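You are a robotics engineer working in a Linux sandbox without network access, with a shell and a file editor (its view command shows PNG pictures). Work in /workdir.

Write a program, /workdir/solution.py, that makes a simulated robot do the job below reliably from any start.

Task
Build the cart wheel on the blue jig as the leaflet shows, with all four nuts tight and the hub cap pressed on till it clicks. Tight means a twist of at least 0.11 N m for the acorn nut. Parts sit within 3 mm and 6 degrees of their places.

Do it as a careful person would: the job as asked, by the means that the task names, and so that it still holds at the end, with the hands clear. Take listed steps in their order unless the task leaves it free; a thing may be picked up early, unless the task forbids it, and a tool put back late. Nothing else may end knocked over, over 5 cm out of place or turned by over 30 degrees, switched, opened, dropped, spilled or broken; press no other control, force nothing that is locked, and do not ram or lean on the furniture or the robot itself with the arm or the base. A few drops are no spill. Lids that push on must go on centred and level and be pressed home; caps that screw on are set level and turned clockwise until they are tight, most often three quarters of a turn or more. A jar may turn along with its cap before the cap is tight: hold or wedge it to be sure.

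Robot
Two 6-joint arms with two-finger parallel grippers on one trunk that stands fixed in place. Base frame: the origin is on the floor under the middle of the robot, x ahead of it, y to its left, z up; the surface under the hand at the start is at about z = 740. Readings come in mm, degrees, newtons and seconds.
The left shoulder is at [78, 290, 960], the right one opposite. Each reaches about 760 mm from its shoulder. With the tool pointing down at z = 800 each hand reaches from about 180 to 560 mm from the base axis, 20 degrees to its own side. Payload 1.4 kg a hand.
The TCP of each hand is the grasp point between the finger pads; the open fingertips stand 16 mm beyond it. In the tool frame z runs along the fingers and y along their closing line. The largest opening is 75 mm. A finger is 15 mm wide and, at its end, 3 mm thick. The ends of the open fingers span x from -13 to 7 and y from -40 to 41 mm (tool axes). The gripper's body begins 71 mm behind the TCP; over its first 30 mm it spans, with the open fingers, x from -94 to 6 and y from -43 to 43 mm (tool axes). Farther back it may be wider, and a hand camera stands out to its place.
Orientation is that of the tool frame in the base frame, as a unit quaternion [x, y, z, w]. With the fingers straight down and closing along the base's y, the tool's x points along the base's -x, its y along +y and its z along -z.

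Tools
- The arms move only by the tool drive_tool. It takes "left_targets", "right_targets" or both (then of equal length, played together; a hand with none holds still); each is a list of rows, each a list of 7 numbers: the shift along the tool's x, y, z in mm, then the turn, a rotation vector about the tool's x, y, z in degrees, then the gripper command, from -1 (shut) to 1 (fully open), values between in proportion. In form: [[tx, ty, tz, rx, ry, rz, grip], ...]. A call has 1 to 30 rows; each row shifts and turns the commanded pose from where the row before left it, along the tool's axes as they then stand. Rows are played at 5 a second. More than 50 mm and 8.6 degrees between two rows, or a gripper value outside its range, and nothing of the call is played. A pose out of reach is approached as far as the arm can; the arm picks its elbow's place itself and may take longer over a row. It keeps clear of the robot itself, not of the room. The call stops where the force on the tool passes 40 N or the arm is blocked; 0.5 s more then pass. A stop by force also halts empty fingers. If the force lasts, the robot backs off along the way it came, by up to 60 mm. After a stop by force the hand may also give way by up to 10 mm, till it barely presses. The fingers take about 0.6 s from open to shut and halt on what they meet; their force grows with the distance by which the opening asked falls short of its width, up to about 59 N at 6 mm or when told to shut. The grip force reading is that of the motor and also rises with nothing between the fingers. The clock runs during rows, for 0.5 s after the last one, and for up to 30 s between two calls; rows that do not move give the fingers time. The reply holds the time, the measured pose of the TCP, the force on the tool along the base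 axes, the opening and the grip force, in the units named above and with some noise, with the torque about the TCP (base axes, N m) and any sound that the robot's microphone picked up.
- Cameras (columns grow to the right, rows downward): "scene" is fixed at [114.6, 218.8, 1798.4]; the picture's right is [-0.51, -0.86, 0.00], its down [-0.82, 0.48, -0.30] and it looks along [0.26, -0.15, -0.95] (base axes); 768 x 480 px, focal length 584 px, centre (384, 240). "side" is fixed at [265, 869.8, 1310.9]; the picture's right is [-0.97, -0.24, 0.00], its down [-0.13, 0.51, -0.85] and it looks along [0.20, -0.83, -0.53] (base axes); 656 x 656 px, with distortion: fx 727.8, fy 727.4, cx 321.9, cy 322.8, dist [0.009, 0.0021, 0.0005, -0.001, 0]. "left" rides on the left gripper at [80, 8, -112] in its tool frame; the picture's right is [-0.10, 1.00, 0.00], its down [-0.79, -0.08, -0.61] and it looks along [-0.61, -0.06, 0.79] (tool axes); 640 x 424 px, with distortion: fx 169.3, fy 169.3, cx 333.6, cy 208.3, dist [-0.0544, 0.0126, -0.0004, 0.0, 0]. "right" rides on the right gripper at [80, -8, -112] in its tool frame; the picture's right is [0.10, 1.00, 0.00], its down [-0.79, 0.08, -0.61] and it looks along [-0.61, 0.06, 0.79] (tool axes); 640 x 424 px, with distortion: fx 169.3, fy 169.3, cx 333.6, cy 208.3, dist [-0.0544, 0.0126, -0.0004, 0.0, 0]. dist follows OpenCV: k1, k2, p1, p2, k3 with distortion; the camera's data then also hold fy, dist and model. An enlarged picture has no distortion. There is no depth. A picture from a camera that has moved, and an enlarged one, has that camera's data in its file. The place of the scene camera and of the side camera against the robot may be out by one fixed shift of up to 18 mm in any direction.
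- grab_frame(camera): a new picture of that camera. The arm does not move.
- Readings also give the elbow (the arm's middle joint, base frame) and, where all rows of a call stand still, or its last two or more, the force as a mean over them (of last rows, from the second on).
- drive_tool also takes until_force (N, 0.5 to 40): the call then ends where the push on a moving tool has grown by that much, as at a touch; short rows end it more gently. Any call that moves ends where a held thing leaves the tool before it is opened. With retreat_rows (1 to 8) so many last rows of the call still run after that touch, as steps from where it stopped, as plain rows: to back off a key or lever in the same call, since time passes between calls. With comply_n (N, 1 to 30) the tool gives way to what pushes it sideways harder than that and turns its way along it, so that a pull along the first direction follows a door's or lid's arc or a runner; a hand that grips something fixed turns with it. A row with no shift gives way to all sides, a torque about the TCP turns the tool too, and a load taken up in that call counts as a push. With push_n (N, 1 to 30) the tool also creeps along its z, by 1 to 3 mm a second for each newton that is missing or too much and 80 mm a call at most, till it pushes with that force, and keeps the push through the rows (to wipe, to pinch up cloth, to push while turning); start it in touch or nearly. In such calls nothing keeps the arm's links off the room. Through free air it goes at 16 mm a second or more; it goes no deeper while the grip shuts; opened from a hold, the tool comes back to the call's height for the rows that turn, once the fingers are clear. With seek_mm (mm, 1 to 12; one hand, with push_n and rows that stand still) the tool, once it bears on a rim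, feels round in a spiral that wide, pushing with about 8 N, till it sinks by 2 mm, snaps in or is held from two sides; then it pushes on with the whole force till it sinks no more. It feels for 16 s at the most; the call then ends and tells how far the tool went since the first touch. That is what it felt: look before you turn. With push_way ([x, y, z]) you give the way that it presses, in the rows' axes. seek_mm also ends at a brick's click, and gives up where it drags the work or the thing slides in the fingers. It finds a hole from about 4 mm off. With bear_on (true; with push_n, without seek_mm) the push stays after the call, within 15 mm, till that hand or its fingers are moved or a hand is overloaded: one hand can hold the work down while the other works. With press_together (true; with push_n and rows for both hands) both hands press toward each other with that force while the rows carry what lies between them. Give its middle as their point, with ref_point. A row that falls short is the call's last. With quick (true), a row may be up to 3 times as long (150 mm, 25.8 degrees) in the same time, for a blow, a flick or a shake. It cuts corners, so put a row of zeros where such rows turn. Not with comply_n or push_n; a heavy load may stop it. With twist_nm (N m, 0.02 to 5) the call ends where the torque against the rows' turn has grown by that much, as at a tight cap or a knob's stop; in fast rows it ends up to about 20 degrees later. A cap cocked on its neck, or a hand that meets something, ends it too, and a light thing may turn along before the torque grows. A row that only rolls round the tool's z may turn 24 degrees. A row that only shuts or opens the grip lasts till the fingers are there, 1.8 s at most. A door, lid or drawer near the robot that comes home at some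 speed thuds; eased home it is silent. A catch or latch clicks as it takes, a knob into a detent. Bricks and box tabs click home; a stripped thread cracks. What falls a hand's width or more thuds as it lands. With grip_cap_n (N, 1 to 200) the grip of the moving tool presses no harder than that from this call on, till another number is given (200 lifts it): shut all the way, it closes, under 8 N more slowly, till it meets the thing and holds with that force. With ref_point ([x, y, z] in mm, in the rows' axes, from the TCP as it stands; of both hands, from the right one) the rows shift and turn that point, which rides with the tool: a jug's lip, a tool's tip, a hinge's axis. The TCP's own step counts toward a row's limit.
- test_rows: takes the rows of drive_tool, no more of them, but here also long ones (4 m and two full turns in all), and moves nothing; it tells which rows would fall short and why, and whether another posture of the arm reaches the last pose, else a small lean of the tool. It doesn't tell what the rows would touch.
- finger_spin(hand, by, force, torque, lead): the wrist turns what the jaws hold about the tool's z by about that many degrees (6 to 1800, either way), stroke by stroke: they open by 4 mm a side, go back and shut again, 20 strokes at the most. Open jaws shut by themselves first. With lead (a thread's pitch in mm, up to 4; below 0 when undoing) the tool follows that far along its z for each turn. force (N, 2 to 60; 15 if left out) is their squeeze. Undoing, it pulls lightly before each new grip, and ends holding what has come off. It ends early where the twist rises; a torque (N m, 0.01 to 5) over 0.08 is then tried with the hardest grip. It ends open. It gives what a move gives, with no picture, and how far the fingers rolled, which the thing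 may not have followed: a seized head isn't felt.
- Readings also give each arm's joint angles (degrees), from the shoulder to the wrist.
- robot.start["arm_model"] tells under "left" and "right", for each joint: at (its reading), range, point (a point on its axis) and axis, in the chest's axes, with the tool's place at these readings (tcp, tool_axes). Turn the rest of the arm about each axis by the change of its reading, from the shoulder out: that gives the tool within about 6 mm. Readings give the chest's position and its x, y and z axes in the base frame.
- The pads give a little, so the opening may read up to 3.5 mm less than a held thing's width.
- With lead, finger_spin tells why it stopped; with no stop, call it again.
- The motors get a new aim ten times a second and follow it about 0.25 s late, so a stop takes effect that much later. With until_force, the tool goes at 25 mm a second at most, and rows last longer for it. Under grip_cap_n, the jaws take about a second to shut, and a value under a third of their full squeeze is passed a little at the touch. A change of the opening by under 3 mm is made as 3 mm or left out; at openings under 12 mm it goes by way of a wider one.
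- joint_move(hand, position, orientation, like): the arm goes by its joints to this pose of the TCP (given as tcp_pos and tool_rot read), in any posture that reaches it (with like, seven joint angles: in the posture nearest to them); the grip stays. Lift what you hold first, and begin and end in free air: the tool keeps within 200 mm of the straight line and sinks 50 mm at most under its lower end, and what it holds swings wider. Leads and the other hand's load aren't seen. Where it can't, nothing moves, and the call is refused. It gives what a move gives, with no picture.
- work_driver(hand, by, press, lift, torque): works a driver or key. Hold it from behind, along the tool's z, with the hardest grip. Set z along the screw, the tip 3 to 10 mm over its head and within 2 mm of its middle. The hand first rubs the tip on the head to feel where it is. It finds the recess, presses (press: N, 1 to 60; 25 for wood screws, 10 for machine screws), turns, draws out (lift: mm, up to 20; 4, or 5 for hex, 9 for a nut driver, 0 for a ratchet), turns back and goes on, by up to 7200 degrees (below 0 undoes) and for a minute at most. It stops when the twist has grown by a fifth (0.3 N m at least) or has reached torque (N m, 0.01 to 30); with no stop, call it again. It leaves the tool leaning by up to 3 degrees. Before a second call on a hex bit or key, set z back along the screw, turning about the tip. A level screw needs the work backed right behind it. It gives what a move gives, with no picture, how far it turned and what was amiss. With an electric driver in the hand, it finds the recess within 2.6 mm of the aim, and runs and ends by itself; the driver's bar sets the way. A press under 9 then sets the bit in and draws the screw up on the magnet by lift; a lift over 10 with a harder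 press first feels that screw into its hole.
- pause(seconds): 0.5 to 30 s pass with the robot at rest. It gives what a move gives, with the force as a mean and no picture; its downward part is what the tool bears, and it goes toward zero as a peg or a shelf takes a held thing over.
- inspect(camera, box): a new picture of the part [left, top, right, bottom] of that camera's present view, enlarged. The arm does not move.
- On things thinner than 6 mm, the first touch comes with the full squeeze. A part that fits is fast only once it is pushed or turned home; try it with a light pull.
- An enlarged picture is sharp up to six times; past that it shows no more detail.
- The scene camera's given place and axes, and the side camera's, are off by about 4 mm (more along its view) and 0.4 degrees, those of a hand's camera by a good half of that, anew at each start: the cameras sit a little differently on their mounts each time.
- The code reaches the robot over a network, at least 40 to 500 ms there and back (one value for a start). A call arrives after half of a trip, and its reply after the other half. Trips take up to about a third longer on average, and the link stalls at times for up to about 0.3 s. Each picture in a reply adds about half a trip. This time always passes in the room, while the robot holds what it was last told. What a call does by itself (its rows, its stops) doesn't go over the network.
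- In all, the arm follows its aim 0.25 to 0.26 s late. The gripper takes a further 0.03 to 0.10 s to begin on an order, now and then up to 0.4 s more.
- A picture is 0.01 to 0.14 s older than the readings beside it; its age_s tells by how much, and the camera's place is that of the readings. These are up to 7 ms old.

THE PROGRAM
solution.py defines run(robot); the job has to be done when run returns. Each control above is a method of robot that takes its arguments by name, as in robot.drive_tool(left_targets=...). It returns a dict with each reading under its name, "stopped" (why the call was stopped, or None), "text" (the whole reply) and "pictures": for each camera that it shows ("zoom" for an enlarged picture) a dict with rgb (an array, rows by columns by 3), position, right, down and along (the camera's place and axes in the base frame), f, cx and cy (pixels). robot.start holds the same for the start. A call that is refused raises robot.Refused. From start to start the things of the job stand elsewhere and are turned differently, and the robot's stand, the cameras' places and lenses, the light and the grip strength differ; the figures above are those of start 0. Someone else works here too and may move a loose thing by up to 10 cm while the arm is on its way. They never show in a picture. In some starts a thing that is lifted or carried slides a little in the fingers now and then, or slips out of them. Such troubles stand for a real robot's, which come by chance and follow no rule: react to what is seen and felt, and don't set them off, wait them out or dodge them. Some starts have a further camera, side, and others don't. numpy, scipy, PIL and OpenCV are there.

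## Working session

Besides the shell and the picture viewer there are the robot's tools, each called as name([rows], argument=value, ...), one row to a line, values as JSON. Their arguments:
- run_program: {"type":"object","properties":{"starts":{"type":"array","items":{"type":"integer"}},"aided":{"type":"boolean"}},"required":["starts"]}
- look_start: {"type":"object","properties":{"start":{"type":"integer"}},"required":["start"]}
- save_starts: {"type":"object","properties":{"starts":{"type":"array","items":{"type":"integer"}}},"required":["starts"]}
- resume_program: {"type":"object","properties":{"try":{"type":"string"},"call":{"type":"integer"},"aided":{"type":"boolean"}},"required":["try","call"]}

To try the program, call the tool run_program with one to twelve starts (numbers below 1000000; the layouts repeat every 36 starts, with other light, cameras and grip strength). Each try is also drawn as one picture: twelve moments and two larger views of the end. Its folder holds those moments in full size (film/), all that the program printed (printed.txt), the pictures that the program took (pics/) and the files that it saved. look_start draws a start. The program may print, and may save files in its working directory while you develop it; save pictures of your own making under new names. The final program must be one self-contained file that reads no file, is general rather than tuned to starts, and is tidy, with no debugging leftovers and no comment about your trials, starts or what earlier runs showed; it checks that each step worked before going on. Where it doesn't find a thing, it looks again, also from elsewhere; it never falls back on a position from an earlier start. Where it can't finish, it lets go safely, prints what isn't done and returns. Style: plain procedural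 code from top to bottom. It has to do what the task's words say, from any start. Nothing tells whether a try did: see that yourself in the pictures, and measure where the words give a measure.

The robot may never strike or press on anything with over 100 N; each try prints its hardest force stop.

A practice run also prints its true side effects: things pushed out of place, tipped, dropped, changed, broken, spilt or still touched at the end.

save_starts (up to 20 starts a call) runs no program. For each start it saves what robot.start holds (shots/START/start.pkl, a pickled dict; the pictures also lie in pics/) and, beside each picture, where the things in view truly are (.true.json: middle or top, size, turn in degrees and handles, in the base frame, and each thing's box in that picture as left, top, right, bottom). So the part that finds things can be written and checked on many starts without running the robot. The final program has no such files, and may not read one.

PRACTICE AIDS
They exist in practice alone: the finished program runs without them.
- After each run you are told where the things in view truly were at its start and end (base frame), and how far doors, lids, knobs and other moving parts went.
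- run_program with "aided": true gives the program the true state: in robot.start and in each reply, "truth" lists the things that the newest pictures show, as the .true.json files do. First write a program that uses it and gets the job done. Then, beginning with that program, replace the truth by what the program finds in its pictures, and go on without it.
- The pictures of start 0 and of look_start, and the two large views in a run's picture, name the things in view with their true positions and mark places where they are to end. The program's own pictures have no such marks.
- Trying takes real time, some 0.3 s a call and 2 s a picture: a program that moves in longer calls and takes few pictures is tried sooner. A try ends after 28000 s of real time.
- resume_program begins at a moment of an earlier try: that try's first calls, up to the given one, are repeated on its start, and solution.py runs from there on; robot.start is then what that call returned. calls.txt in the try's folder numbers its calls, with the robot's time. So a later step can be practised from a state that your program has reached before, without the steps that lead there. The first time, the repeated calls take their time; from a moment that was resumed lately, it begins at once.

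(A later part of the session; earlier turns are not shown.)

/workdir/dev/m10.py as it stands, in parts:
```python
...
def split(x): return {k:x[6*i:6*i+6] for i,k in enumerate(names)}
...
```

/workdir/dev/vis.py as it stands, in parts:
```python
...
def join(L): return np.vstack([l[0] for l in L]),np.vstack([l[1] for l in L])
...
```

```bash
cd /workdir; cat > /tmp/t.py <<'E'
import re,glob,sys,numpy as np
rows=[]
for f in sorted(glob.glob(f'runs/{sys.argv[1]}*/log.txt')):
    s=f.split('start')[1].split('/')[0]
    for l in open(f):
        if 'TRIAL' in l:
            l=l.replace('np.float64','').replace('array','')
            v=[float(x) for x in re.findall(r'-?\d+\.?\d*',l.split('TRIAL')[1])]
            rows.append((v[0],v[1],v[2],s,v[3:],'SLIP' in l,l.split('|')[0]))
for t,q,x,s,v,sl,c in sorted(rows,key=lambda r:r[:3]):
    print(int(t),int(q),f'x {x:5.1f} y {v[0]:4.1f} z {v[1]:4.1f} mv {v[2]:4.1f} {v[4]:4.1f} w {v[5]:4.1f}','SLIP' if sl else ' '.join(f'{a:.1f}' for a in v[6:]),s,c)
E
python /tmp/t.py 043
```

```text
18 7 x  -3.5 y -0.8 z  1.1 mv  0.3  0.1 w 17.2 0.6 -1.6 0.7 4.2 -1.5 3.7 17.2 2 [364
18 7 x  -2.7 y -0.1 z  0.7 mv  0.1 -0.4 w 17.2 1.0 3.2 0.0 -0.8 0.1 -0.2 17.2 12 [253
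18 7 x  -2.3 y -0.1 z  0.7 mv  0.3  0.1 w 17.2 0.9 2.9 0.0 -0.8 0.2 -0.2 17.2 12 [586
18 7 x  -2.1 y -0.1 z  1.2 mv -0.1 -0.3 w 17.3 0.9 3.0 0.1 -1.9 0.6 -0.8 17.3 13 [450
18 7 x  -1.9 y -0.3 z  1.2 mv -0.1 -0.1 w 17.3 0.9 2.0 0.2 -0.7 0.1 -0.2 17.3 13 [346
18 7 x  -1.8 y  0.2 z  0.7 mv  0.0 -0.1 w 17.2 1.0 3.2 -0.1 -1.9 0.7 -0.9 17.2 12 [851
18 7 x  -1.4 y  0.2 z  0.9 mv  0.2 -0.2 w 17.2 0.9 2.7 -0.1 -1.7 0.4 -0.7 17.2 12 [338
18 7 x  -0.9 y -0.5 z  1.0 mv -0.3 -0.2 w 17.0 0.9 -0.5 0.3 0.6 -0.3 0.7 17.0 2 [502
18 7 x  -0.7 y  0.4 z  0.8 mv  0.1  0.1 w 17.1 1.0 2.5 -0.2 -2.0 0.7 -1.1 17.1 12 [447
18 7 x  -0.3 y  0.1 z  0.9 mv  0.1 -0.2 w 17.2 0.9 0.9 -0.0 -1.2 0.2 -0.4 17.2 12 [298
18 7 x   0.2 y  0.3 z  1.4 mv  0.2 -0.3 w 17.3 1.0 1.9 -0.1 -2.9 0.9 -1.1 17.3 13 [621
18 7 x   0.9 y  0.4 z  1.0 mv -0.1 -0.5 w 17.2 0.9 0.3 -0.2 -1.8 0.3 -0.7 17.2 2 [556
18 7 x   1.2 y -0.6 z  1.1 mv  0.0 -0.1 w 17.2 0.7 -2.4 0.3 0.2 -0.2 0.3 17.2 12 [484
18 7 x   1.2 y  0.0 z  1.2 mv -0.1 -0.1 w 17.3 0.9 -0.8 0.1 -1.5 0.3 -0.3 17.3 13 [475
18 7 x   1.3 y  0.1 z  0.9 mv -0.1 -0.3 w 17.2 0.9 -0.6 -0.1 -1.4 0.7 -1.0 17.2 12 [434
18 7 x   2.2 y -0.1 z  1.3 mv  0.2 -0.4 w 17.3 0.9 -2.2 0.1 -1.1 0.1 -0.2 17.3 13 [269
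18 7 x   2.4 y -0.2 z  0.8 mv  0.1 -0.1 w 17.2 0.8 -2.3 -0.0 -0.8 0.3 -0.3 17.2 12 [727
18 7 x   2.6 y -0.2 z  1.2 mv -0.0 -0.1 w 17.2 0.9 -3.5 0.0 -0.2 -0.2 0.3 17.2 2 [657
18 7 x   2.7 y -0.2 z  1.0 mv -0.2 -0.1 w  0.0  2 [132
18 7 x   2.8 y  0.6 z  1.4 mv -0.1 -0.3 w 17.3 0.8 -0.1 -0.4 -3.8 0.9 -1.3 17.3 13 [522
18 7 x   2.9 y -0.4 z  1.5 mv -0.1 -0.3 w 17.2 0.8 -5.3 0.3 1.0 -0.4 0.8 17.2 2 [531
18 7 x   3.1 y  0.1 z  1.3 mv -0.0 -0.1 w 17.3 0.9 -2.9 -0.0 -1.5 0.3 -0.4 17.3 13 [282
18 7 x   3.2 y  0.2 z  1.2 mv  0.2 -0.2 w 17.0 0.9 -3.3 -0.3 -1.2 0.2 -0.2 17.0 2 [669
18 7 x   3.3 y  0.4 z  1.2 mv -0.1 -0.4 w 17.0 0.9 -3.3 -0.3 -1.2 0.3 -0.6 17.0 2 [308
18 7 x   4.1 y -0.8 z  1.0 mv -0.1  0.0 w 17.2 0.4 -4.1 0.8 -1.0 -0.0 0.0 17.2 12 [786
18 7 x   4.4 y  0.2 z  1.2 mv  0.1 -0.2 w  0.0  13 [531
18 7 x   4.4 y  0.4 z  0.9 mv  0.0 -0.1 w 17.2 0.9 -3.7 -0.1 -1.7 0.6 -0.9 17.2 12 [380
18 7 x   4.5 y  0.1 z  1.1 mv -0.1 -0.1 w  0.0  12 [519
18 7 x   4.6 y  0.0 z  1.4 mv  0.1 -0.2 w  0.0  2 [693
18 15 x  -3.6 y  0.1 z  0.8 mv -0.2 -0.2 w 16.8 0.9 4.5 -0.1 -1.2 0.1 -0.3 16.8 2 [207
18 15 x  -3.2 y  0.1 z  0.8 mv -0.1 -0.3 w 16.9 1.0 4.5 -0.0 -1.5 0.5 -0.7 16.9 12 [421
18 15 x  -3.1 y -0.8 z  1.0 mv  0.0 -0.2 w 16.9 0.8 0.7 0.6 1.3 -0.6 0.9 16.9 13 [204
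18 15 x  -2.6 y  0.5 z  0.6 mv  0.1 -0.1 w 16.9 0.7 2.8 -0.3 -0.8 0.3 -0.4 16.9 12 [693
18 15 x  -2.1 y -0.0 z  0.8 mv  0.0 -0.2 w 16.9 1.0 2.1 -0.0 -0.8 0.1 -0.1 16.9 12 [284
18 15 x  -1.6 y -0.1 z  1.0 mv  0.2 -0.6 w 16.9 1.0 1.5 0.0 -1.0 0.4 -0.5 16.9 12 [269
18 15 x  -0.7 y  0.3 z  1.3 mv -0.1 -0.2 w 16.9 0.9 2.6 -0.1 -3.0 0.8 -1.2 16.9 13 [414
18 15 x   0.0 y  0.0 z  0.9 mv -0.1  0.0 w 16.9 1.0 0.3 -0.0 -1.1 0.2 -0.4 16.9 12 [322
18 15 x   0.3 y  0.3 z  1.0 mv -0.0 -0.1 w 16.8 0.9 0.6 -0.1 -1.8 0.4 -0.7 16.8 2 [431
18 15 x   0.6 y -0.5 z  1.5 mv -0.1 -0.2 w 16.9 0.9 -1.1 0.3 -0.4 -0.2 0.3 16.9 13 [557
18 15 x   0.6 y  0.1 z  1.1 mv -0.3 -0.2 w 17.0 1.0 -0.2 -0.1 -1.4 0.2 -0.6 17.0 2 [379
18 15 x   0.8 y -0.7 z  1.4 mv -0.1 -0.4 w 16.9 0.8 -1.8 0.4 -0.2 -0.1 0.2 16.9 13 [663
18 15 x   0.9 y  0.0 z  0.8 mv  0.0  0.1 w 16.9 0.9 -0.6 -0.1 -0.9 0.3 -0.4 16.9 12 [392
18 15 x   0.9 y  0.3 z  1.1 mv  0.1 -0.1 w 16.9 0.9 1.2 -0.1 -2.8 0.8 -1.1 16.9 13 [487
18 15 x   1.4 y  0.2 z  1.3 mv -0.0 -0.2 w 16.9 0.9 -0.4 -0.0 -2.1 0.5 -0.8 16.9 13 [334
18 15 x   1.9 y  0.3 z  1.2 mv -0.2 -0.5 w 16.8 0.9 -0.7 -0.2 -2.1 0.3 -0.9 16.8 2 [219
18 15 x   2.1 y -0.2 z  1.2 mv  0.1 -0.3 w 16.8 0.9 -3.0 -0.0 -0.2 -0.1 0.3 16.8 2 [631
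18 15 x   2.8 y  0.2 z  1.4 mv  0.3  0.1 w 17.3 0.9 -2.9 -0.1 -1.3 0.3 -0.3 17.3 13 [394
18 15 x   3.2 y  0.1 z  1.2 mv -0.3 -0.2 w 16.8 0.9 -3.3 -0.2 -1.0 0.2 -0.3 16.8 2 [446
18 15 x   3.3 y  0.3 z  0.9 mv -0.0 -0.2 w  0.0  2 [143
18 15 x   3.9 y  0.2 z  1.2 mv -0.1 -0.2 w 16.8 0.9 -3.6 -0.2 -1.4 0.2 -0.6 16.8 2 [232
18 200 x  -0.1 y  0.3 z  1.0 mv -0.1 -0.0 w 16.3 1.0 0.8 -0.2 -1.4 0.2 -0.5 16.3 2 [244
18 200 x   1.7 y -0.6 z  0.9 mv  0.1 -0.3 w 16.3 0.7 -3.6 0.4 1.1 -0.4 0.6 16.3 12 [633
18 200 x   1.9 y -0.1 z  1.4 mv -0.2 -0.2 w 16.3 0.9 -2.0 -0.1 -1.1 0.2 -0.3 16.3 2 [391
30 7 x  -4.0 y  0.4 z  1.0 mv  0.1 -0.4 w 17.1 0.9 6.6 -0.2 -2.1 0.5 -0.8 17.1 12 [353
30 7 x  -2.1 y -0.5 z  1.1 mv -0.1 -0.3 w 17.2 0.9 1.1 0.3 -0.3 -0.0 0.2 17.2 2 [336
30 7 x  -2.1 y -0.0 z  0.9 mv  0.0 -0.0 w 17.3 1.0 3.3 0.1 -1.2 0.1 0.0 17.3 13 [294
30 7 x  -2.1 y  0.1 z  1.2 mv -0.4 -0.1 w 17.3 0.9 4.9 -0.1 -2.4 0.9 -1.0 17.3 13 [763
30 7 x  -2.0 y  0.0 z  1.0 mv  0.0 -0.1 w 17.2 0.9 2.2 -0.0 -1.1 0.3 -0.3 17.2 12 [740
30 7 x  -1.8 y  0.2 z  1.0 mv  0.1 -0.1 w 17.3 0.9 3.1 -0.1 -1.4 0.3 -0.5 17.3 13 [597
30 7 x  -0.8 y  0.2 z  1.3 mv  0.4 -0.3 w 17.3 0.9 1.7 -0.0 -1.4 0.3 -0.5 17.3 13 [703
30 7 x  -0.0 y  0.2 z  1.0 mv  0.0 -0.1 w 17.3 0.9 2.4 -0.1 -2.0 0.5 -0.6 17.3 13 [499
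30 7 x   0.5 y -0.3 z  0.8 mv  0.3 -0.1 w 17.2 0.9 -0.8 0.1 -0.4 -0.0 0.0 17.2 12 [499
30 7 x   1.5 y -0.2 z  1.2 mv  0.2 -0.2 w 17.2 0.8 -2.9 0.1 -0.2 -0.3 0.6 17.2 2 [683
30 7 x   2.5 y  0.1 z  1.3 mv  0.3 -0.3 w 16.9 0.9 -2.2 0.0 -1.4 0.3 -0.4 16.9 13 [306
30 7 x   2.7 y  0.1 z  0.8 mv  0.2 -0.1 w 17.2 0.9 -2.4 -0.1 -1.1 0.2 -0.1 17.2 12 [680
30 7 x   3.0 y -0.3 z  1.5 mv  0.2 -0.2 w 17.2 0.7 -5.3 0.1 -0.1 -0.3 0.7 17.2 2 [485
30 7 x   3.2 y  0.7 z  0.9 mv  0.0 -0.2 w 17.2 0.7 -0.8 -0.5 -2.4 0.3 -0.6 17.2 12 [224
30 7 x   3.9 y -0.2 z  1.2 mv  0.2 -0.3 w 17.3 0.8 -4.2 0.0 -1.0 0.0 0.1 17.3 13 [382
30 15 x  -1.7 y -0.5 z  1.2 mv -0.0  0.0 w 16.8 0.8 0.1 0.3 0.1 -0.2 0.5 16.8 2 [418
30 15 x  -1.3 y  0.2 z  0.9 mv  0.1 -0.3 w 16.8 0.9 2.1 -0.0 -1.2 0.3 -0.4 16.8 12 [757
30 15 x  -0.8 y -1.0 z  1.2 mv  0.1 -0.1 w 16.8 0.4 0.8 1.0 -1.2 -0.0 -0.0 16.8 12 [598
30 15 x  -0.8 y  0.4 z  1.2 mv  0.1 -0.1 w 16.6 0.8 2.8 -0.2 -2.0 0.6 -0.8 16.6 13 [583
30 15 x  -0.4 y  0.3 z  1.0 mv  0.2  0.0 w 16.8 0.9 1.7 -0.2 -1.4 0.1 -0.2 16.8 2 [458
30 15 x  -0.2 y  0.1 z  1.4 mv  0.1 -0.2 w 16.9 1.0 1.6 0.0 -1.9 0.5 -0.5 16.9 13 [814
30 15 x   0.6 y  0.2 z  1.1 mv  0.4 -0.3 w 16.9 0.9 0.4 -0.0 -1.6 0.3 -0.5 16.9 13 [511
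30 15 x   1.0 y  0.6 z  1.0 mv  0.1 -0.4 w 17.0 0.9 1.7 -0.3 -2.4 0.3 -0.7 17.0 2 [181
30 15 x   1.1 y  0.1 z  1.1 mv  0.2 -0.4 w 18.4 0.9 -0.4 -0.0 -1.3 0.2 -0.3 18.4 12 [534
30 15 x   1.4 y  0.2 z  1.1 mv  0.0 -0.3 w 16.9 0.9 0.8 -0.1 -2.2 0.4 -0.6 16.9 13 [257
30 15 x   1.7 y  0.1 z  1.0 mv  0.1 -0.3 w 16.8 0.9 -1.4 -0.1 -1.0 0.0 0.1 16.8 2 [543
30 15 x   1.8 y -0.1 z  0.9 mv  0.2 -0.2 w 16.9 0.9 -1.2 0.1 -1.2 0.2 -0.2 16.9 13 [245
30 15 x   2.1 y  0.2 z  1.0 mv  0.5 -0.2 w 16.8 0.8 -0.7 -0.0 -2.6 0.6 -0.9 16.8 12 [561
30 15 x   2.6 y -0.0 z  1.2 mv  0.3 -0.4 w 17.3 0.9 -1.9 0.1 -1.5 0.3 -0.4 17.3 13 [775
30 15 x   3.2 y  0.5 z  1.4 mv  0.1 -0.5 w 17.0 0.9 -2.0 -0.3 -2.1 0.3 -0.6 17.0 2 [572
30 15 x   3.3 y  0.3 z  1.1 mv  0.6 -0.3 w 16.8 0.9 -3.3 -0.3 -1.1 0.1 -0.1 16.8 2 [644
30 15 x   3.8 y -0.1 z  1.3 mv  0.1 -0.3 w 17.0 0.8 -5.3 0.1 -0.2 -0.3 0.8 17.0 2 [405
30 15 x   4.3 y -0.6 z  1.5 mv  0.3 -0.5 w 16.8 0.7 -7.2 0.3 0.4 -0.3 0.9 16.8 2 [351
30 15 x   4.4 y  0.2 z  0.9 mv  0.1 -0.2 w 16.8 0.9 -4.3 -0.3 -0.9 0.1 -0.2 16.8 2 [156
30 15 x   4.7 y  0.6 z  1.6 mv  0.1 -0.5 w  0.0  2 [704
30 200 x  -0.9 y -0.3 z  1.0 mv  0.1 -0.0 w 16.3 0.8 0.6 0.2 -0.8 0.0 0.1 16.3 12 [838
30 200 x   0.2 y -0.2 z  0.9 mv -0.0 -0.3 w 16.3 0.9 -0.8 0.1 -0.4 -0.1 0.1 16.3 12 [211
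30 200 x   0.8 y  0.2 z  0.8 mv  0.2 -0.1 w 16.3 0.9 0.1 -0.1 -1.3 0.1 -0.2 16.3 2 [194
30 200 x   2.7 y  0.3 z  1.1 mv  0.1 -0.2 w 16.6 0.9 -1.6 -0.1 -1.7 0.3 -0.5 16.6 13 [369
30 200 x   3.0 y  0.5 z  1.1 mv  0.1 -0.3 w 16.6 0.8 -0.4 -0.3 -2.6 0.6 -0.9 16.6 13 [233
42 7 x  -4.8 y -0.2 z  1.8 mv  0.6  0.1 w 17.3 0.8 4.1 0.1 -1.4 0.3 -0.3 17.3 13 [676
42 7 x  -3.6 y  0.3 z  1.1 mv  0.0 -0.4 w 17.2 0.8 4.2 -0.2 -1.1 0.6 -0.9 17.2 12 [664
42 7 x  -3.5 y -0.5 z  1.4 mv  1.3 -0.2 w 17.2 0.7 3.7 0.4 -1.4 0.1 -0.1 17.2 12 [812
42 7 x  -2.8 y  0.6 z  1.1 mv  1.2  0.1 w 17.2 0.8 7.9 -0.5 -2.4 0.2 -0.9 17.2 2 [168
42 7 x  -2.1 y  0.1 z  1.1 mv  0.6 -0.3 w 17.2 0.8 2.6 -0.0 -1.1 0.0 -0.1 17.2 12 [240
42 7 x   1.9 y -0.4 z  1.2 mv  0.5 -0.1 w 17.3 0.8 -3.5 0.3 -0.6 0.5 -0.6 17.3 13 [322
42 7 x   2.6 y  0.4 z  1.4 mv  0.1 -0.4 w 17.3 0.8 -1.4 -0.3 -1.7 0.8 -1.1 17.3 13 [462
42 7 x   2.7 y -0.4 z  1.4 mv  0.2  0.1 w 17.2 0.6 -5.9 0.3 -0.0 -0.3 0.7 17.2 2 [618
42 7 x   3.9 y -0.1 z  1.2 mv  0.2 -0.7 w  0.0  12 [547
42 15 x  -3.6 y -0.8 z  1.2 mv  0.2 -0.2 w 17.1 0.6 1.6 0.7 -0.4 -0.0 0.1 17.1 12 [367
42 15 x  -2.6 y  0.3 z  1.6 mv  0.5 -0.3 w 17.0 0.9 2.9 -0.2 -1.3 0.1 -0.6 17.0 2 [266
42 15 x  -2.3 y  0.2 z  0.8 mv  0.2 -0.1 w 16.9 0.9 2.5 -0.1 -0.9 0.2 -0.2 16.9 12 [774
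42 15 x  -2.2 y  0.2 z  1.2 mv  0.0 -0.2 w 16.9 0.9 3.2 -0.0 -1.3 0.2 -0.4 16.9 13 [216
42 15 x  -1.6 y  0.1 z  1.5 mv  0.7  0.1 w 17.0 0.9 1.8 -0.1 -1.3 0.0 -0.2 17.0 2 [322
42 15 x  -1.1 y  0.0 z  1.4 mv  0.1 -0.1 w 16.9 0.8 4.1 0.1 -1.0 0.2 -0.5 16.9 12 [573
42 15 x  -0.9 y -0.1 z  1.4 mv  0.2 -0.1 w 16.9 0.9 1.1 0.2 -1.2 0.3 -0.4 16.9 13 [691
42 15 x   0.3 y  0.3 z  1.7 mv  0.1  0.1 w 16.6 0.9 0.0 -0.2 -1.6 0.7 -1.0 16.6 13 [646
42 15 x   0.5 y  0.1 z  1.3 mv  0.3 -0.1 w 16.8 0.9 -0.6 -0.0 -1.2 0.1 -0.2 16.8 12 [311
42 15 x   0.6 y -0.3 z  1.3 mv  0.1  0.1 w 16.9 0.8 -1.4 0.2 -0.8 0.5 -0.6 16.9 13 [357
42 15 x   0.8 y -0.3 z  1.4 mv  0.6 -0.1 w 17.3 0.8 -1.7 0.2 -1.1 0.3 -0.2 17.3 13 [750
42 15 x   0.8 y  0.4 z  1.5 mv  0.9  0.0 w 16.9 0.8 0.4 -0.3 -2.5 0.2 -0.3 16.9 13 [543
42 15 x   0.8 y -0.7 z  1.1 mv  0.1  0.1 w 16.8 0.6 -0.9 0.6 -1.0 -0.3 0.4 16.8 12 [712
42 15 x   1.5 y  0.1 z  1.4 mv  0.4  0.0 w 16.8 0.7 -1.6 -0.1 -1.2 0.1 -0.2 16.8 2 [601
42 15 x   1.5 y  0.1 z  1.5 mv  0.4  0.0 w 16.8 0.8 -2.0 -0.1 -1.0 0.6 -1.1 16.8 2 [514
42 15 x   1.7 y  0.3 z  1.6 mv  0.6 -0.4 w 16.8 0.9 -1.3 -0.3 -1.5 0.3 -1.0 16.8 2 [283
42 15 x   2.3 y  0.4 z  1.3 mv  0.2 -0.2 w 16.9 0.8 0.9 -0.2 -2.1 1.5 -2.0 16.9 13 [569
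42 15 x   2.3 y  0.2 z  1.3 mv  0.5 -0.4 w 16.9 0.8 -2.3 -0.1 -1.3 0.2 -0.2 16.9 12 [620
42 15 x   2.4 y -0.1 z  1.1 mv  0.3 -0.0 w 16.9 0.8 -2.8 0.1 -1.0 0.1 -0.0 16.9 12 [459
42 15 x   2.4 y  0.1 z  1.1 mv  0.3 -0.1 w 16.9 0.8 -2.4 -0.0 -1.1 0.1 -0.2 16.9 12 [405
42 15 x   3.6 y -0.8 z  1.5 mv  0.9 -0.2 w 16.8 0.6 -10.2 0.8 1.0 -0.0 0.2 16.8 2 [587
42 15 x   4.0 y  0.5 z  1.4 mv  0.5 -0.2 w 16.9 0.7 -1.2 -0.4 -2.2 0.4 -0.7 16.9 13 [609
42 200 x  -0.9 y  0.3 z  1.3 mv  0.5  0.0 w 16.3 0.8 0.8 -0.2 -1.3 0.2 -0.3 16.3 12 [826
42 200 x   1.0 y  1.2 z  1.7 mv  0.5  0.0 w 16.6 0.6 8.2 -1.2 -4.7 1.9 -2.4 16.6 13 [801
42 200 x   1.1 y  0.8 z  1.4 mv  0.1 -0.1 w 16.3 0.6 5.3 -0.7 -2.8 1.5 -3.3 16.3 2 [472
42 200 x   1.4 y  0.3 z  1.2 mv  0.2  0.1 w 16.3 0.9 -1.2 -0.2 -1.0 0.2 -0.6 16.3 2 [295
42 200 x   2.2 y  0.5 z  1.4 mv  0.2 -0.1 w 16.3 0.8 -1.1 -0.3 -1.7 0.3 -0.5 16.3 12 [650
42 200 x   2.3 y  0.3 z  1.9 mv  0.2  0.1 w 16.2 0.9 -2.4 -0.2 -1.8 1.1 -1.4 16.2 13 [734
42 200 x   2.3 y  0.1 z  1.2 mv  0.3 -0.0 w 16.6 0.8 -2.1 -0.0 -1.1 1.0 -1.4 16.6 13 [426
42 200 x   2.6 y -0.1 z  1.5 mv  0.3 -0.1 w 16.6 0.8 -3.3 0.1 -1.1 0.7 -0.8 16.6 13 [438
42 200 x   3.3 y  0.1 z  1.1 mv  0.1 -0.0 w 16.3 0.9 -3.0 -0.1 -1.1 0.4 -0.8 16.3 12 [473
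```

```bash
cd /workdir && awk '/spot/{p=1} p' runs/043_start5/log.txt | sed 's/np.float64//g' | cut -c1-150 | head -90; awk '/spot/{p=1} /TRIAL/{p=0} p' runs/043_start13/log.txt | sed 's/np.float64//g' | cut -c1-150 | head -50
```

```text
[92|131s] spot [430. 440. 740.]
[92|131s] grasp washer ((-1.7818701401288766), 'left', (4.545943598713734), 30, 0)
[94|136s] find_again washer 0.91 70 [ 2.71 -1.   -4.03  0.01  0.08 -0.  ]
[94|136s] grasp washer ((-1.7968421456163481), 'left', (4.545943598713734), 30, 0)
[96|138s] find_again washer 0.89 76 [ 0.39  0.25 -0.68  0.13  0.21  0.  ]
[101|144s] find_again washer 0.93 78 [-0.1   0.2   1.34  0.07  0.34 -0.  ]
[104|147s] find_again washer 0.89 81 [-0.18  0.02 -0.93  0.03  0.42  0.  ]
[104|147s]    landed [-0.08  0.27 -2.43]
[112|156s] find_again washer 0.91 80 [-0.72 -0.    0.06  0.1   0.46  0.  ]
[112|156s]    landed [-1.87  0.53  0.09]
[121|167s] find_again washer 0.94 80 [-0.23  0.15  0.06  0.06  0.53  0.  ]
[121|167s]    landed [-1.47  0.45  0.05]
[121|167s] at grasp [-1.5   0.34  0.05 -0.53 -0.21  0.61]
[122|171s] closed 0.60 [-2.66  0.62  0.04 -0.47 -0.08  0.63] [-6.1  0.6  2.9]
[127|178s] identify [619.09 242.01 742.  ] [('seal', 0.26, 85), ('spacer', 0.23, 66), ('washer', 0.85, 34)]
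[127|178s] grasp washer ((-7.269583866311108), 'left', (4.545943598713734), 24, 0)
[129|182s] find_again washer 0.89 72 [-3.87 -2.18  2.89  0.1  -0.36  0.  ]
[129|182s] grasp washer ((-9.478025890323716), 'left', (12.545943598713734), 24, 0)
[132|185s] find_again washer 0.95 80 [-0.07 -0.72  1.23  0.13 -0.14  0.  ]
[134|187s] find_again washer 0.94 80 [-0.46 -0.14 -0.67  0.1   0.12 -0.  ]
[142|196s] find_again washer 0.93 80 [ 0.27  0.   -0.66  0.09  0.06  0.  ]
[142|196s]    landed [-0.88  0.2  -5.64]
[150|205s] find_again washer 0.94 80 [ 0.72 -0.18  0.05  0.08  0.16  0.  ]
[150|205s]    landed [-0.89  0.24 -5.53]
[158|215s] find_again washer 0.94 80 [ 0.93 -0.07  0.22  0.1   0.19  0.  ]
[158|215s]    landed [-0.9   0.28 -5.48]
[166|224s] find_again washer 0.95 82 [ 2.33 -0.07 -0.06  0.1   0.17 -0.  ]
[166|224s]    landed [-0.71  0.42 -5.44]
[166|224s] at grasp [-0.79  0.25 -5.44  0.25  0.8  -0.08]
[167|227s] closed 0.00 [-2.23  0.92 -5.07  0.4   0.92 -0.02] [-4.8  1.8  3.4]
[172|234s] identify [614.87 244.61 759.  ] [('seal', 0.24, 83), ('spacer', 0.3, 66), ('washer', 0.83, 36)]
[172|234s] grasp washer ((-1.7994293519502826), 'left', (4.545943598713734), 30, 0)
[174|238s] find_again washer 0.87 68 [  5.39   1.94 -12.98   0.13  -0.15   0.  ]
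[174|238s] grasp washer ((-5.337129039909915), 'left', (4.545943598713734), 24, 0)
[179|244s] find_again washer 0.94 80 [-0.05 -0.55  0.56  0.03  0.24 -0.  ]
[182|247s] find_again washer 0.93 80 [ 0.68 -0.2   0.13  0.03  0.13  0.  ]
[190|256s] find_again washer 0.93 80 [-0.77  0.41 -1.74  0.1   0.22  0.  ]
[190|256s]    landed [-0.98 -0.05 -4.73]
[198|266s] find_again washer 0.93 80 [ 0.63 -0.05 -0.33  0.02  0.29  0.  ]
[198|266s]    landed [-0.98 -0.1  -4.52]
[206|275s] find_again washer 0.94 80 [ 3.93 -0.13  0.62  0.12  0.51  0.  ]
[206|275s]    landed [ 1.06  0.05 -2.79]
[214|284s] find_again washer 0.94 80 [ 3.44  0.06 -0.64  0.04  0.22  0.  ]
[214|284s]    landed [ 0.68  0.13 -3.83]
[214|284s] at grasp [ 0.67  0.18 -3.83  0.59  0.76 -0.1 ]
[215|288s] closed 0.00 [ 1.16  0.47 -3.46  0.68  0.59 -0.11] [-7.7  1.6  2.9]
[220|295s] identify [628.12 246.07 759.  ] [('seal', 0.19, 82), ('spacer', 0.29, 60), ('washer', 0.85, 34)]
[220|295s] grasp washer ((-1.807586192785838), 'left', (4.545943598713734), 30, 0)
[222|299s] find_again washer 0.85 68 [  1.33   2.45 -13.22   0.12  -0.26   0.  ]
[222|299s] grasp washer ((-6.841508154994662), 'left', (-3.454056401286266), 30, 0)
[226|304s] find_again washer 0.90 79 [-0.15 -0.32  0.76  0.13  0.32  0.  ]
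[228|306s] find_again washer 0.91 79 [-0.22 -0.08 -0.8   0.08  0.31 -0.  ]
[236|315s] find_again washer 0.93 80 [ 0.67  0.07 -0.23  0.06  0.49  0.  ]
[236|315s]    landed [-0.45  0.11 -3.44]
[238|317s] find_again washer 0.93 80 [ 0.28 -0.   -0.05  0.05  0.47 -0.  ]
[238|317s]    landed [-0.44  0.12 -3.43]
[240|320s] find_again washer 0.91 80 [ 0.26  0.   -0.13  0.04  0.46 -0.  ]
[240|320s]    landed [-0.4   0.13 -3.45]
[242|322s] find_again washer 0.93 80 [0.21 0.02 0.11 0.06 0.45 0.  ]
[242|322s]    landed [-0.42  0.14 -3.44]
[242|322s] at grasp [-0.41  0.16 -3.44  0.12  0.28 -0.96]
[243|325s] closed 0.00 [-0.4  -0.13 -2.62  0.06  0.27 -1.04] [-5.3  0.5  3.4]
[248|333s] identify [626.71 245.99 759.  ] [('seal', 0.21, 80), ('spacer', 0.29, 66), ('washer', 0.75, 36)]
[93|137s] spot [400. 510. 740.]
[93|137s] grasp washer ((-2.0691347814420107), 'left', (9.294317124331968), 30, 0)
[95|143s] find_again washer 0.86 66 [ 4.83 -0.96 -7.59  0.16 -0.05  0.  ]
[95|143s] grasp washer ((-2.0688706396640697), 'left', (9.294317124331968), 30, 0)
[97|146s] find_again washer 0.87 78 [-0.13 -0.1  -0.45  0.2   0.19  0.  ]
[101|150s] find_again washer 0.86 79 [-0.07 -0.64  0.31  0.11  0.36 -0.  ]
[106|156s] find_again washer 0.83 80 [ 0.67  0.12 -0.59  0.18  0.17  0.  ]
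[106|156s]    landed [-0.4  0.3 -1.8]
[109|160s] find_again washer 0.84 80 [ 0.32 -0.2  -0.55  0.13  0.11  0.  ]
[109|160s]    landed [ 0.19  0.57 -1.23]
[112|164s] find_again washer 0.88 82 [-1.29 -0.21  0.75  0.13  0.44 -0.  ]
[112|164s]    landed [-2.24  0.19 -0.29]
[121|175s] find_again washer 0.88 80 [-0.31  0.47 -0.03  0.21  0.55 -0.  ]
[121|175s]    landed [-0.58  0.93 -0.26]
[121|175s] at grasp [-0.72  0.82 -0.26  0.04 -0.48  0.95]
[122|178s] closed 0.00 [-1.48  0.58 -0.11 -0.05 -0.34  0.91] [-7.9  1.7  1.4]
[127|185s] identify [619.5 191.9 742. ] [('seal', 0.34, 82), ('spacer', 0.27, 67), ('washer', 0.51, 36)]
[129|190s] identify [619.5 191.9 742. ] [('seal', 0.24, 147), ('spacer', 0.23, 116), ('washer', 0.38, 62)]
[132|194s] identify [617.38 196.54 742.  ] [('seal', 0.27, 77), ('spacer', 0.23, 60), ('washer', 0.45, 32)]
[134|199s] identify [617.38 196.54 742.  ] [('seal', 0.27, 144), ('spacer', 0.14, 115), ('washer', 0.29, 60)]
[137|203s] identify [613.51 191.41 742.  ] [('seal', 0.43, 74), ('spacer', 0.21, 58), ('washer', 0.41, 30)]
[140|207s] identify [613.75 193.64 742.  ] [('seal', 0.44, 71), ('spacer', 0.24, 57), ('washer', 0.57, 30)]
[143|212s] identify [621.52 193.42 742.  ] [('seal', 0.28, 71), ('spacer', 0.28, 56), ('washer', 0.41, 29)]
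[147|221s] identify [620.31 196.22 742.  ] [('seal', 0.38, 69), ('spacer', 0.3, 53), ('washer', 0.61, 28)]
[171|261s] grasp washer ((-2.5478379350156914), 'left', (9.294317124331968), 36, 0)
[173|267s] find_again washer 0.93 70 [ 5.36 -2.77 -7.54  0.1   0.05  0.  ]
[173|267s] grasp washer ((-2.5506512197400393), 'left', (9.294317124331968), 36, 0)
[177|272s] find_again washer 0.88 78 [-0.66  0.05  0.31  0.32  0.36  0.  ]
[180|275s] find_again washer 0.92 76 [-0.72 -0.35  0.14  0.2   0.58  0.  ]
[183|279s] find_again washer 0.95 75 [-0.03  0.26 -0.11  0.23  0.54  0.  ]
[183|279s]    landed [-0.72 -0.31  0.23]
[183|279s] at grasp [-0.66 -0.42  0.23 -0.11  0.07 -0.23]
[184|282s] closed 18.00 [-0.87 -0.85  0.35 -0.27  0.12 -0.26] [-7.6  2.4  1.9]
[186|284s] in hand 18.00 0.92 66 [ 1.14  0.26 -0.65 -0.02  0.15  0.  ] [-1.2  0.7 -3.3]
[193|302s] find_again washer 0.85 74 [-2.68 -2.57 -2.26  0.2  -0.09 -0.  ]
[195|304s] find_again washer 0.94 80 [-0.31 -0.17  1.01  0.32  0.17  0.  ]
[199|309s] find_again washer 0.93 80 [-0.65 -0.46 -0.65  0.23  0.31 -0.  ]
[199|309s]    landed [0.3  0.75 0.07]
```

```bash
cd /workdir && python - <<'E'
import re,glob,numpy as np
M=[]
for f in sorted(glob.glob('runs/042*/log.txt')):
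    for l in open(f):
        if ' stroke ' in l:
            v=[float(x) for x in re.findall(r'-?\d+\.?\d*',l.split('stroke')[1])]
            M.append(v)
M=np.array(M);d=np.linalg.norm(M[:,5:8],axis=1);print(len(M),np.percentile(d,[10,50,75,90,95,99]).round(1),np.percentile(M[:,7],[1,10,50,90,99]))
E
grep -n "stroke\|plan\|  nut \|STEP 1[4-9]" runs/042_start10/log.txt | sed 's/np.float64//g; s/np.int64//g; s/  */ /g' | cut -c1-110 | tail -42; awk '/STEP 18/{p=1} p' runs/042_start17/log.txt | grep -v "^.*sight" | sed 's/np.float64//g; s/np.int64//g; s/  */ /g' | cut -c1-130 | head -40
```

```text
538 [1.4 2.4 3.2 4.1 4.8 6.3] [-4.3212 -2.826  -0.64    2.045   5.7279]
458:[763|1214s] STEP 14 ('nut', (28.28, -28.28))
480:[805|1285s] plan ((1.9800747225482858), 'right', 42, (95), (-25))
483:[812|1297s] nut 6.58 [-0.53 0.73 6.61 0.6 0.28 1.49] 0.89
484:[815|1306s] stroke 96.27 -24.13 13.00 0.07 0.20 [5.12 0.51 1.18]
485:[820|1318s] stroke 95.87 -24.35 13.00 0.07 0.18 [4.06 0.87 1.7 ]
486:[825|1331s] stroke 95.65 -24.48 13.00 0.06 0.20 [5.28 0.42 1.85]
488:[829|1337s] nut 5.24 [-0.44 0.56 5.15 0.48 0.01 61.97] 0.93
489:[833|1347s] stroke 95.52 -24.61 13.00 0.06 0.16 [ 0.58 -0.06 1.92]
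490:[839|1360s] stroke 95.39 -24.80 13.00 0.07 0.15 [-0.56 0.8 1.01]
491:[845|1374s] stroke 95.20 -24.24 13.00 0.08 0.18 [ 2.18 -0.46 0.34]
493:[849|1380s] nut 3.99 [-0.38 0.42 3.99 0.5 -0.28 62.81] 0.90
494:[852|1389s] stroke 95.76 -24.17 13.00 0.07 0.19 [3.91 0.48 0.65]
495:[857|1402s] stroke 95.83 -23.99 13.00 0.09 0.21 [3.65 0.72 1.26]
496:[862|1414s] stroke 96.01 -23.81 12.80 0.06 0.20 [ 5.15 -0.03 2.64]
498:[866|1420s] nut 2.81 [-0.08 -0.09 2.88 0.02 0.25 62.93] 0.88
499:[870|1430s] stroke 96.19 -24.16 12.80 0.07 0.15 [4.87 7.93 2.75]
[1358|2007s] STEP 18 ('seal', (0, 0))
[1358|2007s] grasp seal ((-2.6990527868803458), 'right', (0), 24, 0)
[1360|2011s] find_again seal 0.98 178 [-1.86 1.19 -1.47 -0.57 0.12 0. ]
[1360|2011s] grasp seal ((-2.714963149854581), 'right', (0), 24, 0)
[1362|2013s] find_again seal 0.98 200 [ 0.52 0.75 1.05 -0.48 -0.06 -0. ]
[1364|2015s] find_again seal 0.91 208 [ 0.13 0.04 -0.13 -0.52 -0.08 -0. ]
[1365|2016s] at grasp [-1.18 0.33 -0.15 -0.28 0.34 0.08]
[1366|2018s] closed 31.30 [-1.29 0.37 -0.13 -0.26 0.38 0.04] [-1.8 -0.9 3.6]
[1368|2020s] in hand 31.30 0.84 172 [ 0.55 -0.12 -0.18 -0.26 -0.37 -0. ] [-1. -0.7 -2.5]
[1376|2033s] line 1 6.11 [-0.41 0.78 0.11 0.17 -0.73 0. ]
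[1378|2033s] line 0 5.59 [-0.24 0.93 0. 0.12 -0.7 0. ]
[1381|2036s] enter [-0.33 0.95 5.97 -0.06 -0.45 -0.25] [-0.1 -0.1 2.5]
[1384|2040s] enter [-0.81 0.59 3.89 -0.23 -0.22 -0.32] [ 0. -0.5 4. ]
[1387|2044s] enter [-0.8 0.62 3.92 -0.35 -0.15 -0.29] [-2.1 -1. 4.9]
[1393|2050s] line 3 -1.75 [-0.04 0.09 -3.75 -0.55 -0.39 -0. ]
[1398|2054s] line 3 -1.62 [-0.26 0.04 -3.62 -0.7 -0.65 0. ]
[1401|2056s] line 1 5.30 [-0.64 -0.38 0. -0.51 -1.41 0.01]
[1403|2056s] line 0 5.88 [-0.67 -0.77 0. -0.61 -1.42 0.01]
[1406|2058s] enter [-1.07 -1.05 4.41 -0.79 -1.32 3.33] [-4.8 -3.3 -0.2]
[1409|2062s] enter [-1.09 -1.04 4.37 -0.89 -1.27 3.32] [-3.7 -1.6 5.3]
[1412|2066s] enter [-1.05 -1.02 4.28 -0.95 -1.3 3.39] [-0.2 0. 5.8]
[1418|2073s] line 3 -0.43 [-0.54 -0.4 -2.43 -0.5 -0.14 -0. ]
[1423|2076s] line 3 -2.12 [-0.91 -0.5 -4.12 -0.51 -0.03 -0. ]
[1427|2079s] line 2 -1.82 [-0.79 -0.51 -3.82 -0.6 -0.05 -0. ]
[1429|2079s] line 0 -1.88 [-0.86 -0.46 -3.88 -0.56 -0.17 -0. ]
[1432|2082s] enter [-1.27 -0.77 4.43 -0.55 -0.17 0.74] [ 0.1 -0.1 3.2]
[1435|2086s] enter [-1.3 -0.82 4.45 -0.57 -0.12 0.73] [-2.4 -1. 5.6]
[1438|2090s] enter [-1.24 -0.76 4.36 -0.57 -0.09 0.75] [-4. -2.7 5.3]
[1442|2094s] line 1 4.35 [-0.24 -0.41 0. -0.4 -0.49 0. ]
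[1444|2094s] line 0 5.21 [-0.01 -0.16 0. -0.47 -0.49 0. ]
[1447|2097s] enter [-0.04 -0.33 7.21 -0.53 -0.22 1.63] [-0.4 -0.5 1. ]
[1450|2101s] enter [-0.69 -0.82 4.03 -0.17 -0.68 1.51] [1.4 1.7 5.5]
[1453|2105s] enter [-0.67 -0.8 3.96 -0.06 -0.76 1.57] [-0.2 -0.8 5.8]
[1459|2111s] line 3 -1.70 [-0.09 -0.4 -3.7 -0.54 -0.48 0. ]
[1464|2115s] line 3 -2.36 [-0.35 -0.36 -4.36 -0.33 -0.47 0. ]
[1468|2118s] line 2 -2.14 [-0.48 -0.43 -4.14 -0.3 -0.44 0. ]
[1470|2118s] line 0 -2.18 [-0.41 -0.36 -4.18 -0.29 -0.44 0. ]
[1473|2120s] enter [-0.92 -0.74 4.15 -0.18 -0.57 3.03] [-0.4 -0.7 2.7]
[1476|2125s] enter [-0.9 -0.72 4.11 -0.24 -0.5 3.07] [-1.7 -1.3 5.4]
[1479|2129s] enter [-0.92 -0.71 4.07 -0.37 -0.36 3.08] [-3.3 -1.5 6. ]
```

```bash
cd /workdir && for s in 15 5; do echo == $s; awk '/STEP 18/{p=1} p' runs/042_start$s/log.txt | grep -v "sight\|find_again\|grasp" | sed 's/np.float64//g; s/np.int64//g; s/  */ /g; s/\[ /[/g' | cut -c1-100 | head -48; done
```

```text
== 15
[1406|2036s] STEP 18 ('seal', (0, 0))
[1416|2049s] closed 30.70 [0.28 0.72 0.22 0.05 0.29 -0.1 ] [-1.7 0. 2.9]
[1418|2051s] in hand 30.70 0.82 165 [-0.39 0.04 -0.54 -0.33 0.04 -0. ] [-1. -2.1 -3.8]
[1428|2065s] line 3 -2.04 [-0.21 -0.22 -4.04 0.18 0.79 0. ]
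[1433|2069s] line 3 -0.94 [-0.18 -0.23 -2.94 0.21 0.76 0. ]
[1436|2071s] line 1 -0.16 [0. 0.05 -2.16 0.42 0.59 0. ]
[1438|2071s] line 0 -0.07 [-0.03 -0.04 -2.07 0.48 0.49 0. ]
[1441|2073s] enter [-0.49 -0.46 4.06 0.13 0.88 -4.11] [-3.6 -2. 1.8]
[1444|2077s] enter [0.13 -0.06 2.8 0.12 0.89 -4.11] [-1.5 -0.6 5.4]
[1445|2080s] lead 1 [0.67 0.27 0.62 0.32 0.6 -4.11] [1.4 1.4 7.1]
[1448|2083s] lead 4 [0.13 -0.09 -0.33 0.35 0.64 -4.19] [-0.6 -0.6 10.1]
[1454|2088s] RESTS seal [0.59 0.38 0.6 0.08 -0.38 -4.17] 0.88
[1454|2088s] CHECKPOINT 19 real 3939 cpu 141
[1454|2088s] STEP 19 ('cap', (0, 0))
[1463|2103s] closed 39.90 [-0.2 0.31 0.53 -0.38 0.13 0.07] [-0.7 0.4 2.9]
[1465|2105s] in hand 39.90 0.92 76 [0.02 -0.22 0.01 0.02 0.22 0. ] [0. -0.2 -3.8]
[1471|2114s] line 0 5.43 [0.75 -0.47 0. 0.49 -0.26 -0. ]
[1474|2116s] enter [-0.23 -0.9 23.64 -0.21 0.52 -0.03] [-0.4 0.7 1.3]
[1477|2120s] enter [-0.22 -0.24 14.51 -0.3 0.86 0.04] [0.9 1.1 2. ]
[1478|2123s] lead 1 [-0.36 -0.42 1.19 -0.12 0.6 0.01] [-0.8 0.7 3. ]
[1484|2128s] RESTS cap [-0.05 -0.37 1.41 0.06 -0.14 -0.11] 0.94
[1490|2137s] press 5.00 [-0.15 0.04 2.79 0.7 -0.08 -1. ] [2. 1.9 12.1]
[1491|2139s] >> heard: snap
[1491|2139s] press 10.00 [-1.23 -0.62 0.64 0.49 0.24 -0.97] [-2.2 -1.7 12.3]
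[1495|2143s] PRESSED cap [0.18 -0.1 0.15 -0.07 -0.08 -0.11] 0.99
[1495|2143s] CHECKPOINT 20 real 4051 cpu 148
== 5
[1373|2220s] STEP 18 ('seal', (0, 0))
[1385|2238s] closed 31.40 [0.41 -0.58 0.57 0.21 0.46 -0.01] [-1.2 0.2 3. ]
[1387|2240s] in hand 31.40 0.85 168 [-0.1 0. -0.42 -0.39 -0.38 0. ] [0.5 0.7 -3. ]
[1397|2257s] line 3 -1.17 [-2.22 -1.79 -3.17 -0.22 1.35 0.01]
[1400|2260s] line 1 0.60 [0.12 0.04 -1.4 0.33 0.7 0. ]
[1402|2260s] line 0 1.07 [0.46 0.02 -0.93 0.4 0.59 0. ]
[1405|2263s] enter [0.69 -0.14 6.21 0.81 0.46 -1.81] [-5.4 -3.5 0.5]
[1408|2267s] enter [0.24 -0.42 4.03 -0.01 1.19 -2.02] [-3.4 -1.7 2.9]
[1411|2272s] enter [0.21 -0.45 4.03 -0.16 1.45 -2. ] [-7. -4.8 3.1]
[1417|2280s] line 3 -1.93 [0.38 -0.47 -3.93 0.3 0.94 0. ]
[1422|2284s] line 3 6.93 [-0.48 0.08 0.93 1.03 0.34 -0. ]
[1424|2284s] line 0 7.58 [-0.6 -0.23 1.58 1.02 0.2 -0. ]
[1427|2288s] enter [0.47 0.25 7.66 0.63 0.75 -0.12] [-5.9 -4.1 0.5]
[1430|2292s] enter [-0.1 -0.25 4.5 0.39 1.1 -0.14] [-6.5 -4. 2.4]
[1433|2297s] enter [-0.09 -0.25 4.48 0.07 1.62 -0.19] [-3.8 -2.3 2.8]
[1438|2304s] line 2 4.52 [-0.74 -0.31 0. 0.45 0.68 0. ]
[1440|2304s] line 0 5.45 [-0.41 -0.53 0. 0.45 0.52 -0. ]
[1443|2307s] enter [0.19 -0.24 7.67 0.27 0.84 -0.23] [-6.3 -3.9 -0.2]
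[1446|2312s] enter [-0.11 -0.54 3.86 -0.24 1.5 -0.25] [-4.5 -2.1 2.4]
[1449|2316s] enter [-0.08 -0.54 3.84 -0.39 1.87 -0.28] [-4.4 -1.7 2.8]
[1455|2324s] line 3 -1.77 [0.01 -0.21 -3.77 0.43 0.93 0. ]
[1459|2327s] line 2 5.68 [0.96 0.09 0. 0.9 0.03 -0. ]
[1461|2327s] line 0 6.67 [0.69 0. 0.67 0.93 0.02 -0. ]
[1464|2330s] enter [3.16 1.41 12.16 0.98 0.02 3.52] [-4.4 -2.3 0.1]
[1470|2338s] line 3 8.68 [5.08 -3.23 2.68 0.43 -0.71 0. ]
[1474|2341s] line 2 5.68 [0.3 -0.06 0. 1.41 1.01 -0.01]
[1476|2341s] line 0 6.00 [-0.28 0.37 0. 1.57 1.22 -0.01]
[1479|2344s] enter [2.31 2.04 7.78 1.47 1.32 -2.77] [-4.3 -2.5 0.3]
[1485|2352s] line 3 8.52 [0.91 0.5 2.52 1.53 0.39 -0.01]
[1490|2356s] line 3 8.88 [2.06 1.17 2.88 1.54 0.45 -0.01]
[1494|2359s] line 2 8.90 [1.69 0.92 2.9 1.28 0.84 -0.01]
[1496|2359s] line 0 8.87 [1.7 0.76 2.87 1.28 0.88 -0.01]
[1499|2362s] enter [2.21 0.82 6.42 0.77 1.55 -0.46] [-4.4 -2.9 0.6]
[1502|2367s] enter [1.5 0.65 4.19 -1.34 4.88 -0.41] [-4.8 -3.2 3.5]
[1505|2372s] enter [1.49 0.66 4.17 -1.39 5.25 -0.37] [-0.3 -0.2 3.9]
[1505|2372s] PUT BACK the seal does not go into its place
[1513|2391s] identify [325.84 -350.78 747. ] [('seal', 0.99, 91), ('spacer', 0.44, 70), ('washer', 0
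[1525|2410s] closed 30.40 [-0.28 -1. -0.39 0.25 -0.57 -0.07] [-1.3 1.2 2.1]
[1527|2411s] in hand 30.40 0.80 163 [1.59 -0.27 -0.17 -0.38 -0.22 0. ] [-0.3 0.3 -3.4]
[1534|2423s] line 1 4.74 [0.87 0.36 0. 0.36 0.73 0. ]
[1536|2423s] line 0 4.41 [0.76 0.05 0. 0.04 0.82 0. ]
[1539|2426s] enter [0.43 -0.26 4.51 -0.35 1.24 -1.37] [-4.5 -2.5 1.4]
[1542|2430s] enter [0.49 -0.21 4.44 -0.45 1.37 -1.41] [-3.9 -2. 4.3]
[1545|2435s] enter [1.04 0.17 3.99 -0.45 1.49 -1.47] [-1. -0.7 5.7]
[1551|2443s] line 3 -1.93 [0.91 0.28 -3.93 0.16 0.29 0. ]
[1556|2447s] line 3 -1.83 [1.25 0.32 -3.83 0.75 0.73 0. ]
[1560|2451s] line 2 4.99 [-4.44 -4.04 0. 0.41 1.46 0.01]
[1562|2451s] line 0 5.02 [-5.31 -4.15 0. 0.45 1.47 0.01]
```

```bash
cd /workdir && grep -l "" runs/*/log.txt | wc -l; grep -H "left the tool\|thud" runs/*/log.txt | cut -c1-200 | head -40; for f in runs/039*/log.txt runs/042*/log.txt; do awk -v f=$f '/STEP/{k=$0} /in hand|sight/{print f, k, $0}' $f; done | python -c "
import sys,re,numpy as np
for l in sys.stdin:
    if ' sight ' in l:
        m=re.search(r'\)\] \[([^\]]*)\]',l)
        if not m: continue
        v=np.array([float(x) for x in m[1].split()])
        if (np.linalg.norm(v[:3])>3.5 or np.linalg.norm(v[3:5])>5) and not any(k in l for k in ('tyre','upper b','white rim')): print(l.split()[0][5:-8],l.split('STEP')[1].split(',')[0],re.findall(r'\[\d+\|',l)[-1],v.round(1).tolist())
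" | head -60
```

```text
64
runs/020_start8/log.txt:[498|654s]    >> stopped in row 11 (right hand): the held thing left the tool; the commanded pose is now the measured one
runs/022_start8/log.txt:[494|646s]    >> stopped in row 5 (right hand): the held thing left the tool; the commanded pose is now the measured one
runs/023_start8/log.txt:[575|776s]    >> stopped in row 5 (right hand): the held thing left the tool; the commanded pose is now the measured one
runs/035_start8/log.txt:[886|1373s]    >> stopped in row 13 (right hand): the held thing left the tool; the commanded pose is now the measured one
runs/039_start10/log.txt:[395|640s]    >> heard: thud
runs/039_start10/log.txt:[395|640s]    >> stopped in row 7 (left hand): the held thing left the tool; the commanded pose is now the measured one
runs/039_start2/log.txt:[370|562s]    >> stopped in row 6 (right hand): the held thing left the tool; the commanded pose is now the measured one
runs/039_start4/log.txt:[395|521s]    >> stopped in row 6 (right hand): the held thing left the tool; the commanded pose is now the measured one
runs/042_start10/log.txt:[388|623s]    >> stopped in row 6 (left hand): the held thing left the tool; the commanded pose is now the measured one
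runs/042_start13/log.txt:[519|759s]    >> stopped in row 3 (left hand): the held thing left the tool; the commanded pose is now the measured one
runs/042_start4/log.txt:[594|795s]    >> stopped in row 7 (left hand): the held thing left the tool; the commanded pose is now the measured one
runs/042_start4/log.txt:[792|1072s]    >> stopped in row 3 (left hand): the held thing left the tool; the commanded pose is now the measured one
039_start10  4 ('lower bearing' [363| [-0.4, -0.1, 0.8, 3.2, -6.8, 0.0]
039_start2  4 ('lower bearing' [283| [-3.4, -1.5, 2.4, -0.4, 1.0, -0.0]
039_start6  10 ('washer' [602| [-0.1, 0.0, -0.9, -2.0, -7.5, 0.0]
039_start9  11 ('washer' [620| [0.3, 1.3, 7.2, 0.1, 0.6, 0.0]
042_start10  11 ('washer' [672| [-4.8, -1.2, 1.4, -0.3, 0.9, -0.0]
042_start11  4 ('lower bearing' [339| [1.8, 0.7, 3.5, -0.0, -0.8, 0.0]
042_start11  4 ('lower bearing' [342| [-1.8, -0.8, -3.4, -0.4, 0.8, 0.0]
042_start15  13 ('washer' [735| [1.2, 0.0, -1.8, 0.0, -13.8, -0.0]
042_start15  13 ('washer' [741| [-0.0, 0.0, 1.3, 0.1, 15.5, -0.0]
042_start17  18 ('seal' [1569| [0.6, 0.0, -0.0, -0.0, -7.1, -0.2]
042_start17  18 ('seal' [1583| [0.9, -0.0, 0.3, 0.0, -10.4, -0.4]
042_start17  18 ('seal' [1598| [8.2, 0.0, 0.7, 0.1, -3.3, -0.1]
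042_start2  12 ('washer' [680| [1.9, -3.2, -0.4, -3.0, -1.8, -0.0]
042_start2  12 ('washer' [691| [-2.3, 3.7, 0.8, 2.2, 1.2, 0.0]
042_start2  12 ('washer' [700| [-0.2, 0.4, -1.6, 19.0, 11.2, 0.2]
042_start2  12 ('washer' [704| [-0.4, -0.4, 1.2, -19.4, -10.3, -1.8]
042_start4  10 ('washer' [601| [7.4, 2.8, -10.5, 0.6, -1.5, 0.0]
042_start5  11 ('washer' [628| [0.3, 0.0, 0.6, -0.6, 7.3, -0.0]
042_start5  11 ('washer' [632| [-0.5, 0.0, -0.6, -0.2, -6.0, -0.0]
042_start5  12 ('washer' [654| [8.2, -0.2, 6.3, -0.1, -1.7, 0.0]
042_start5  12 ('washer' [680| [2.6, -0.1, 3.1, -0.8, -22.0, 0.1]
042_start5  12 ('washer' [683| [1.9, -0.1, -2.9, -0.5, -13.9, 0.0]
042_start5  12 ('washer' [687| [-0.4, -2.8, 2.0, 0.6, 27.2, -0.1]
042_start5  19 ('cap' [1642| [0.2, -0.2, -8.6, 0.4, 0.4, -0.0]
```

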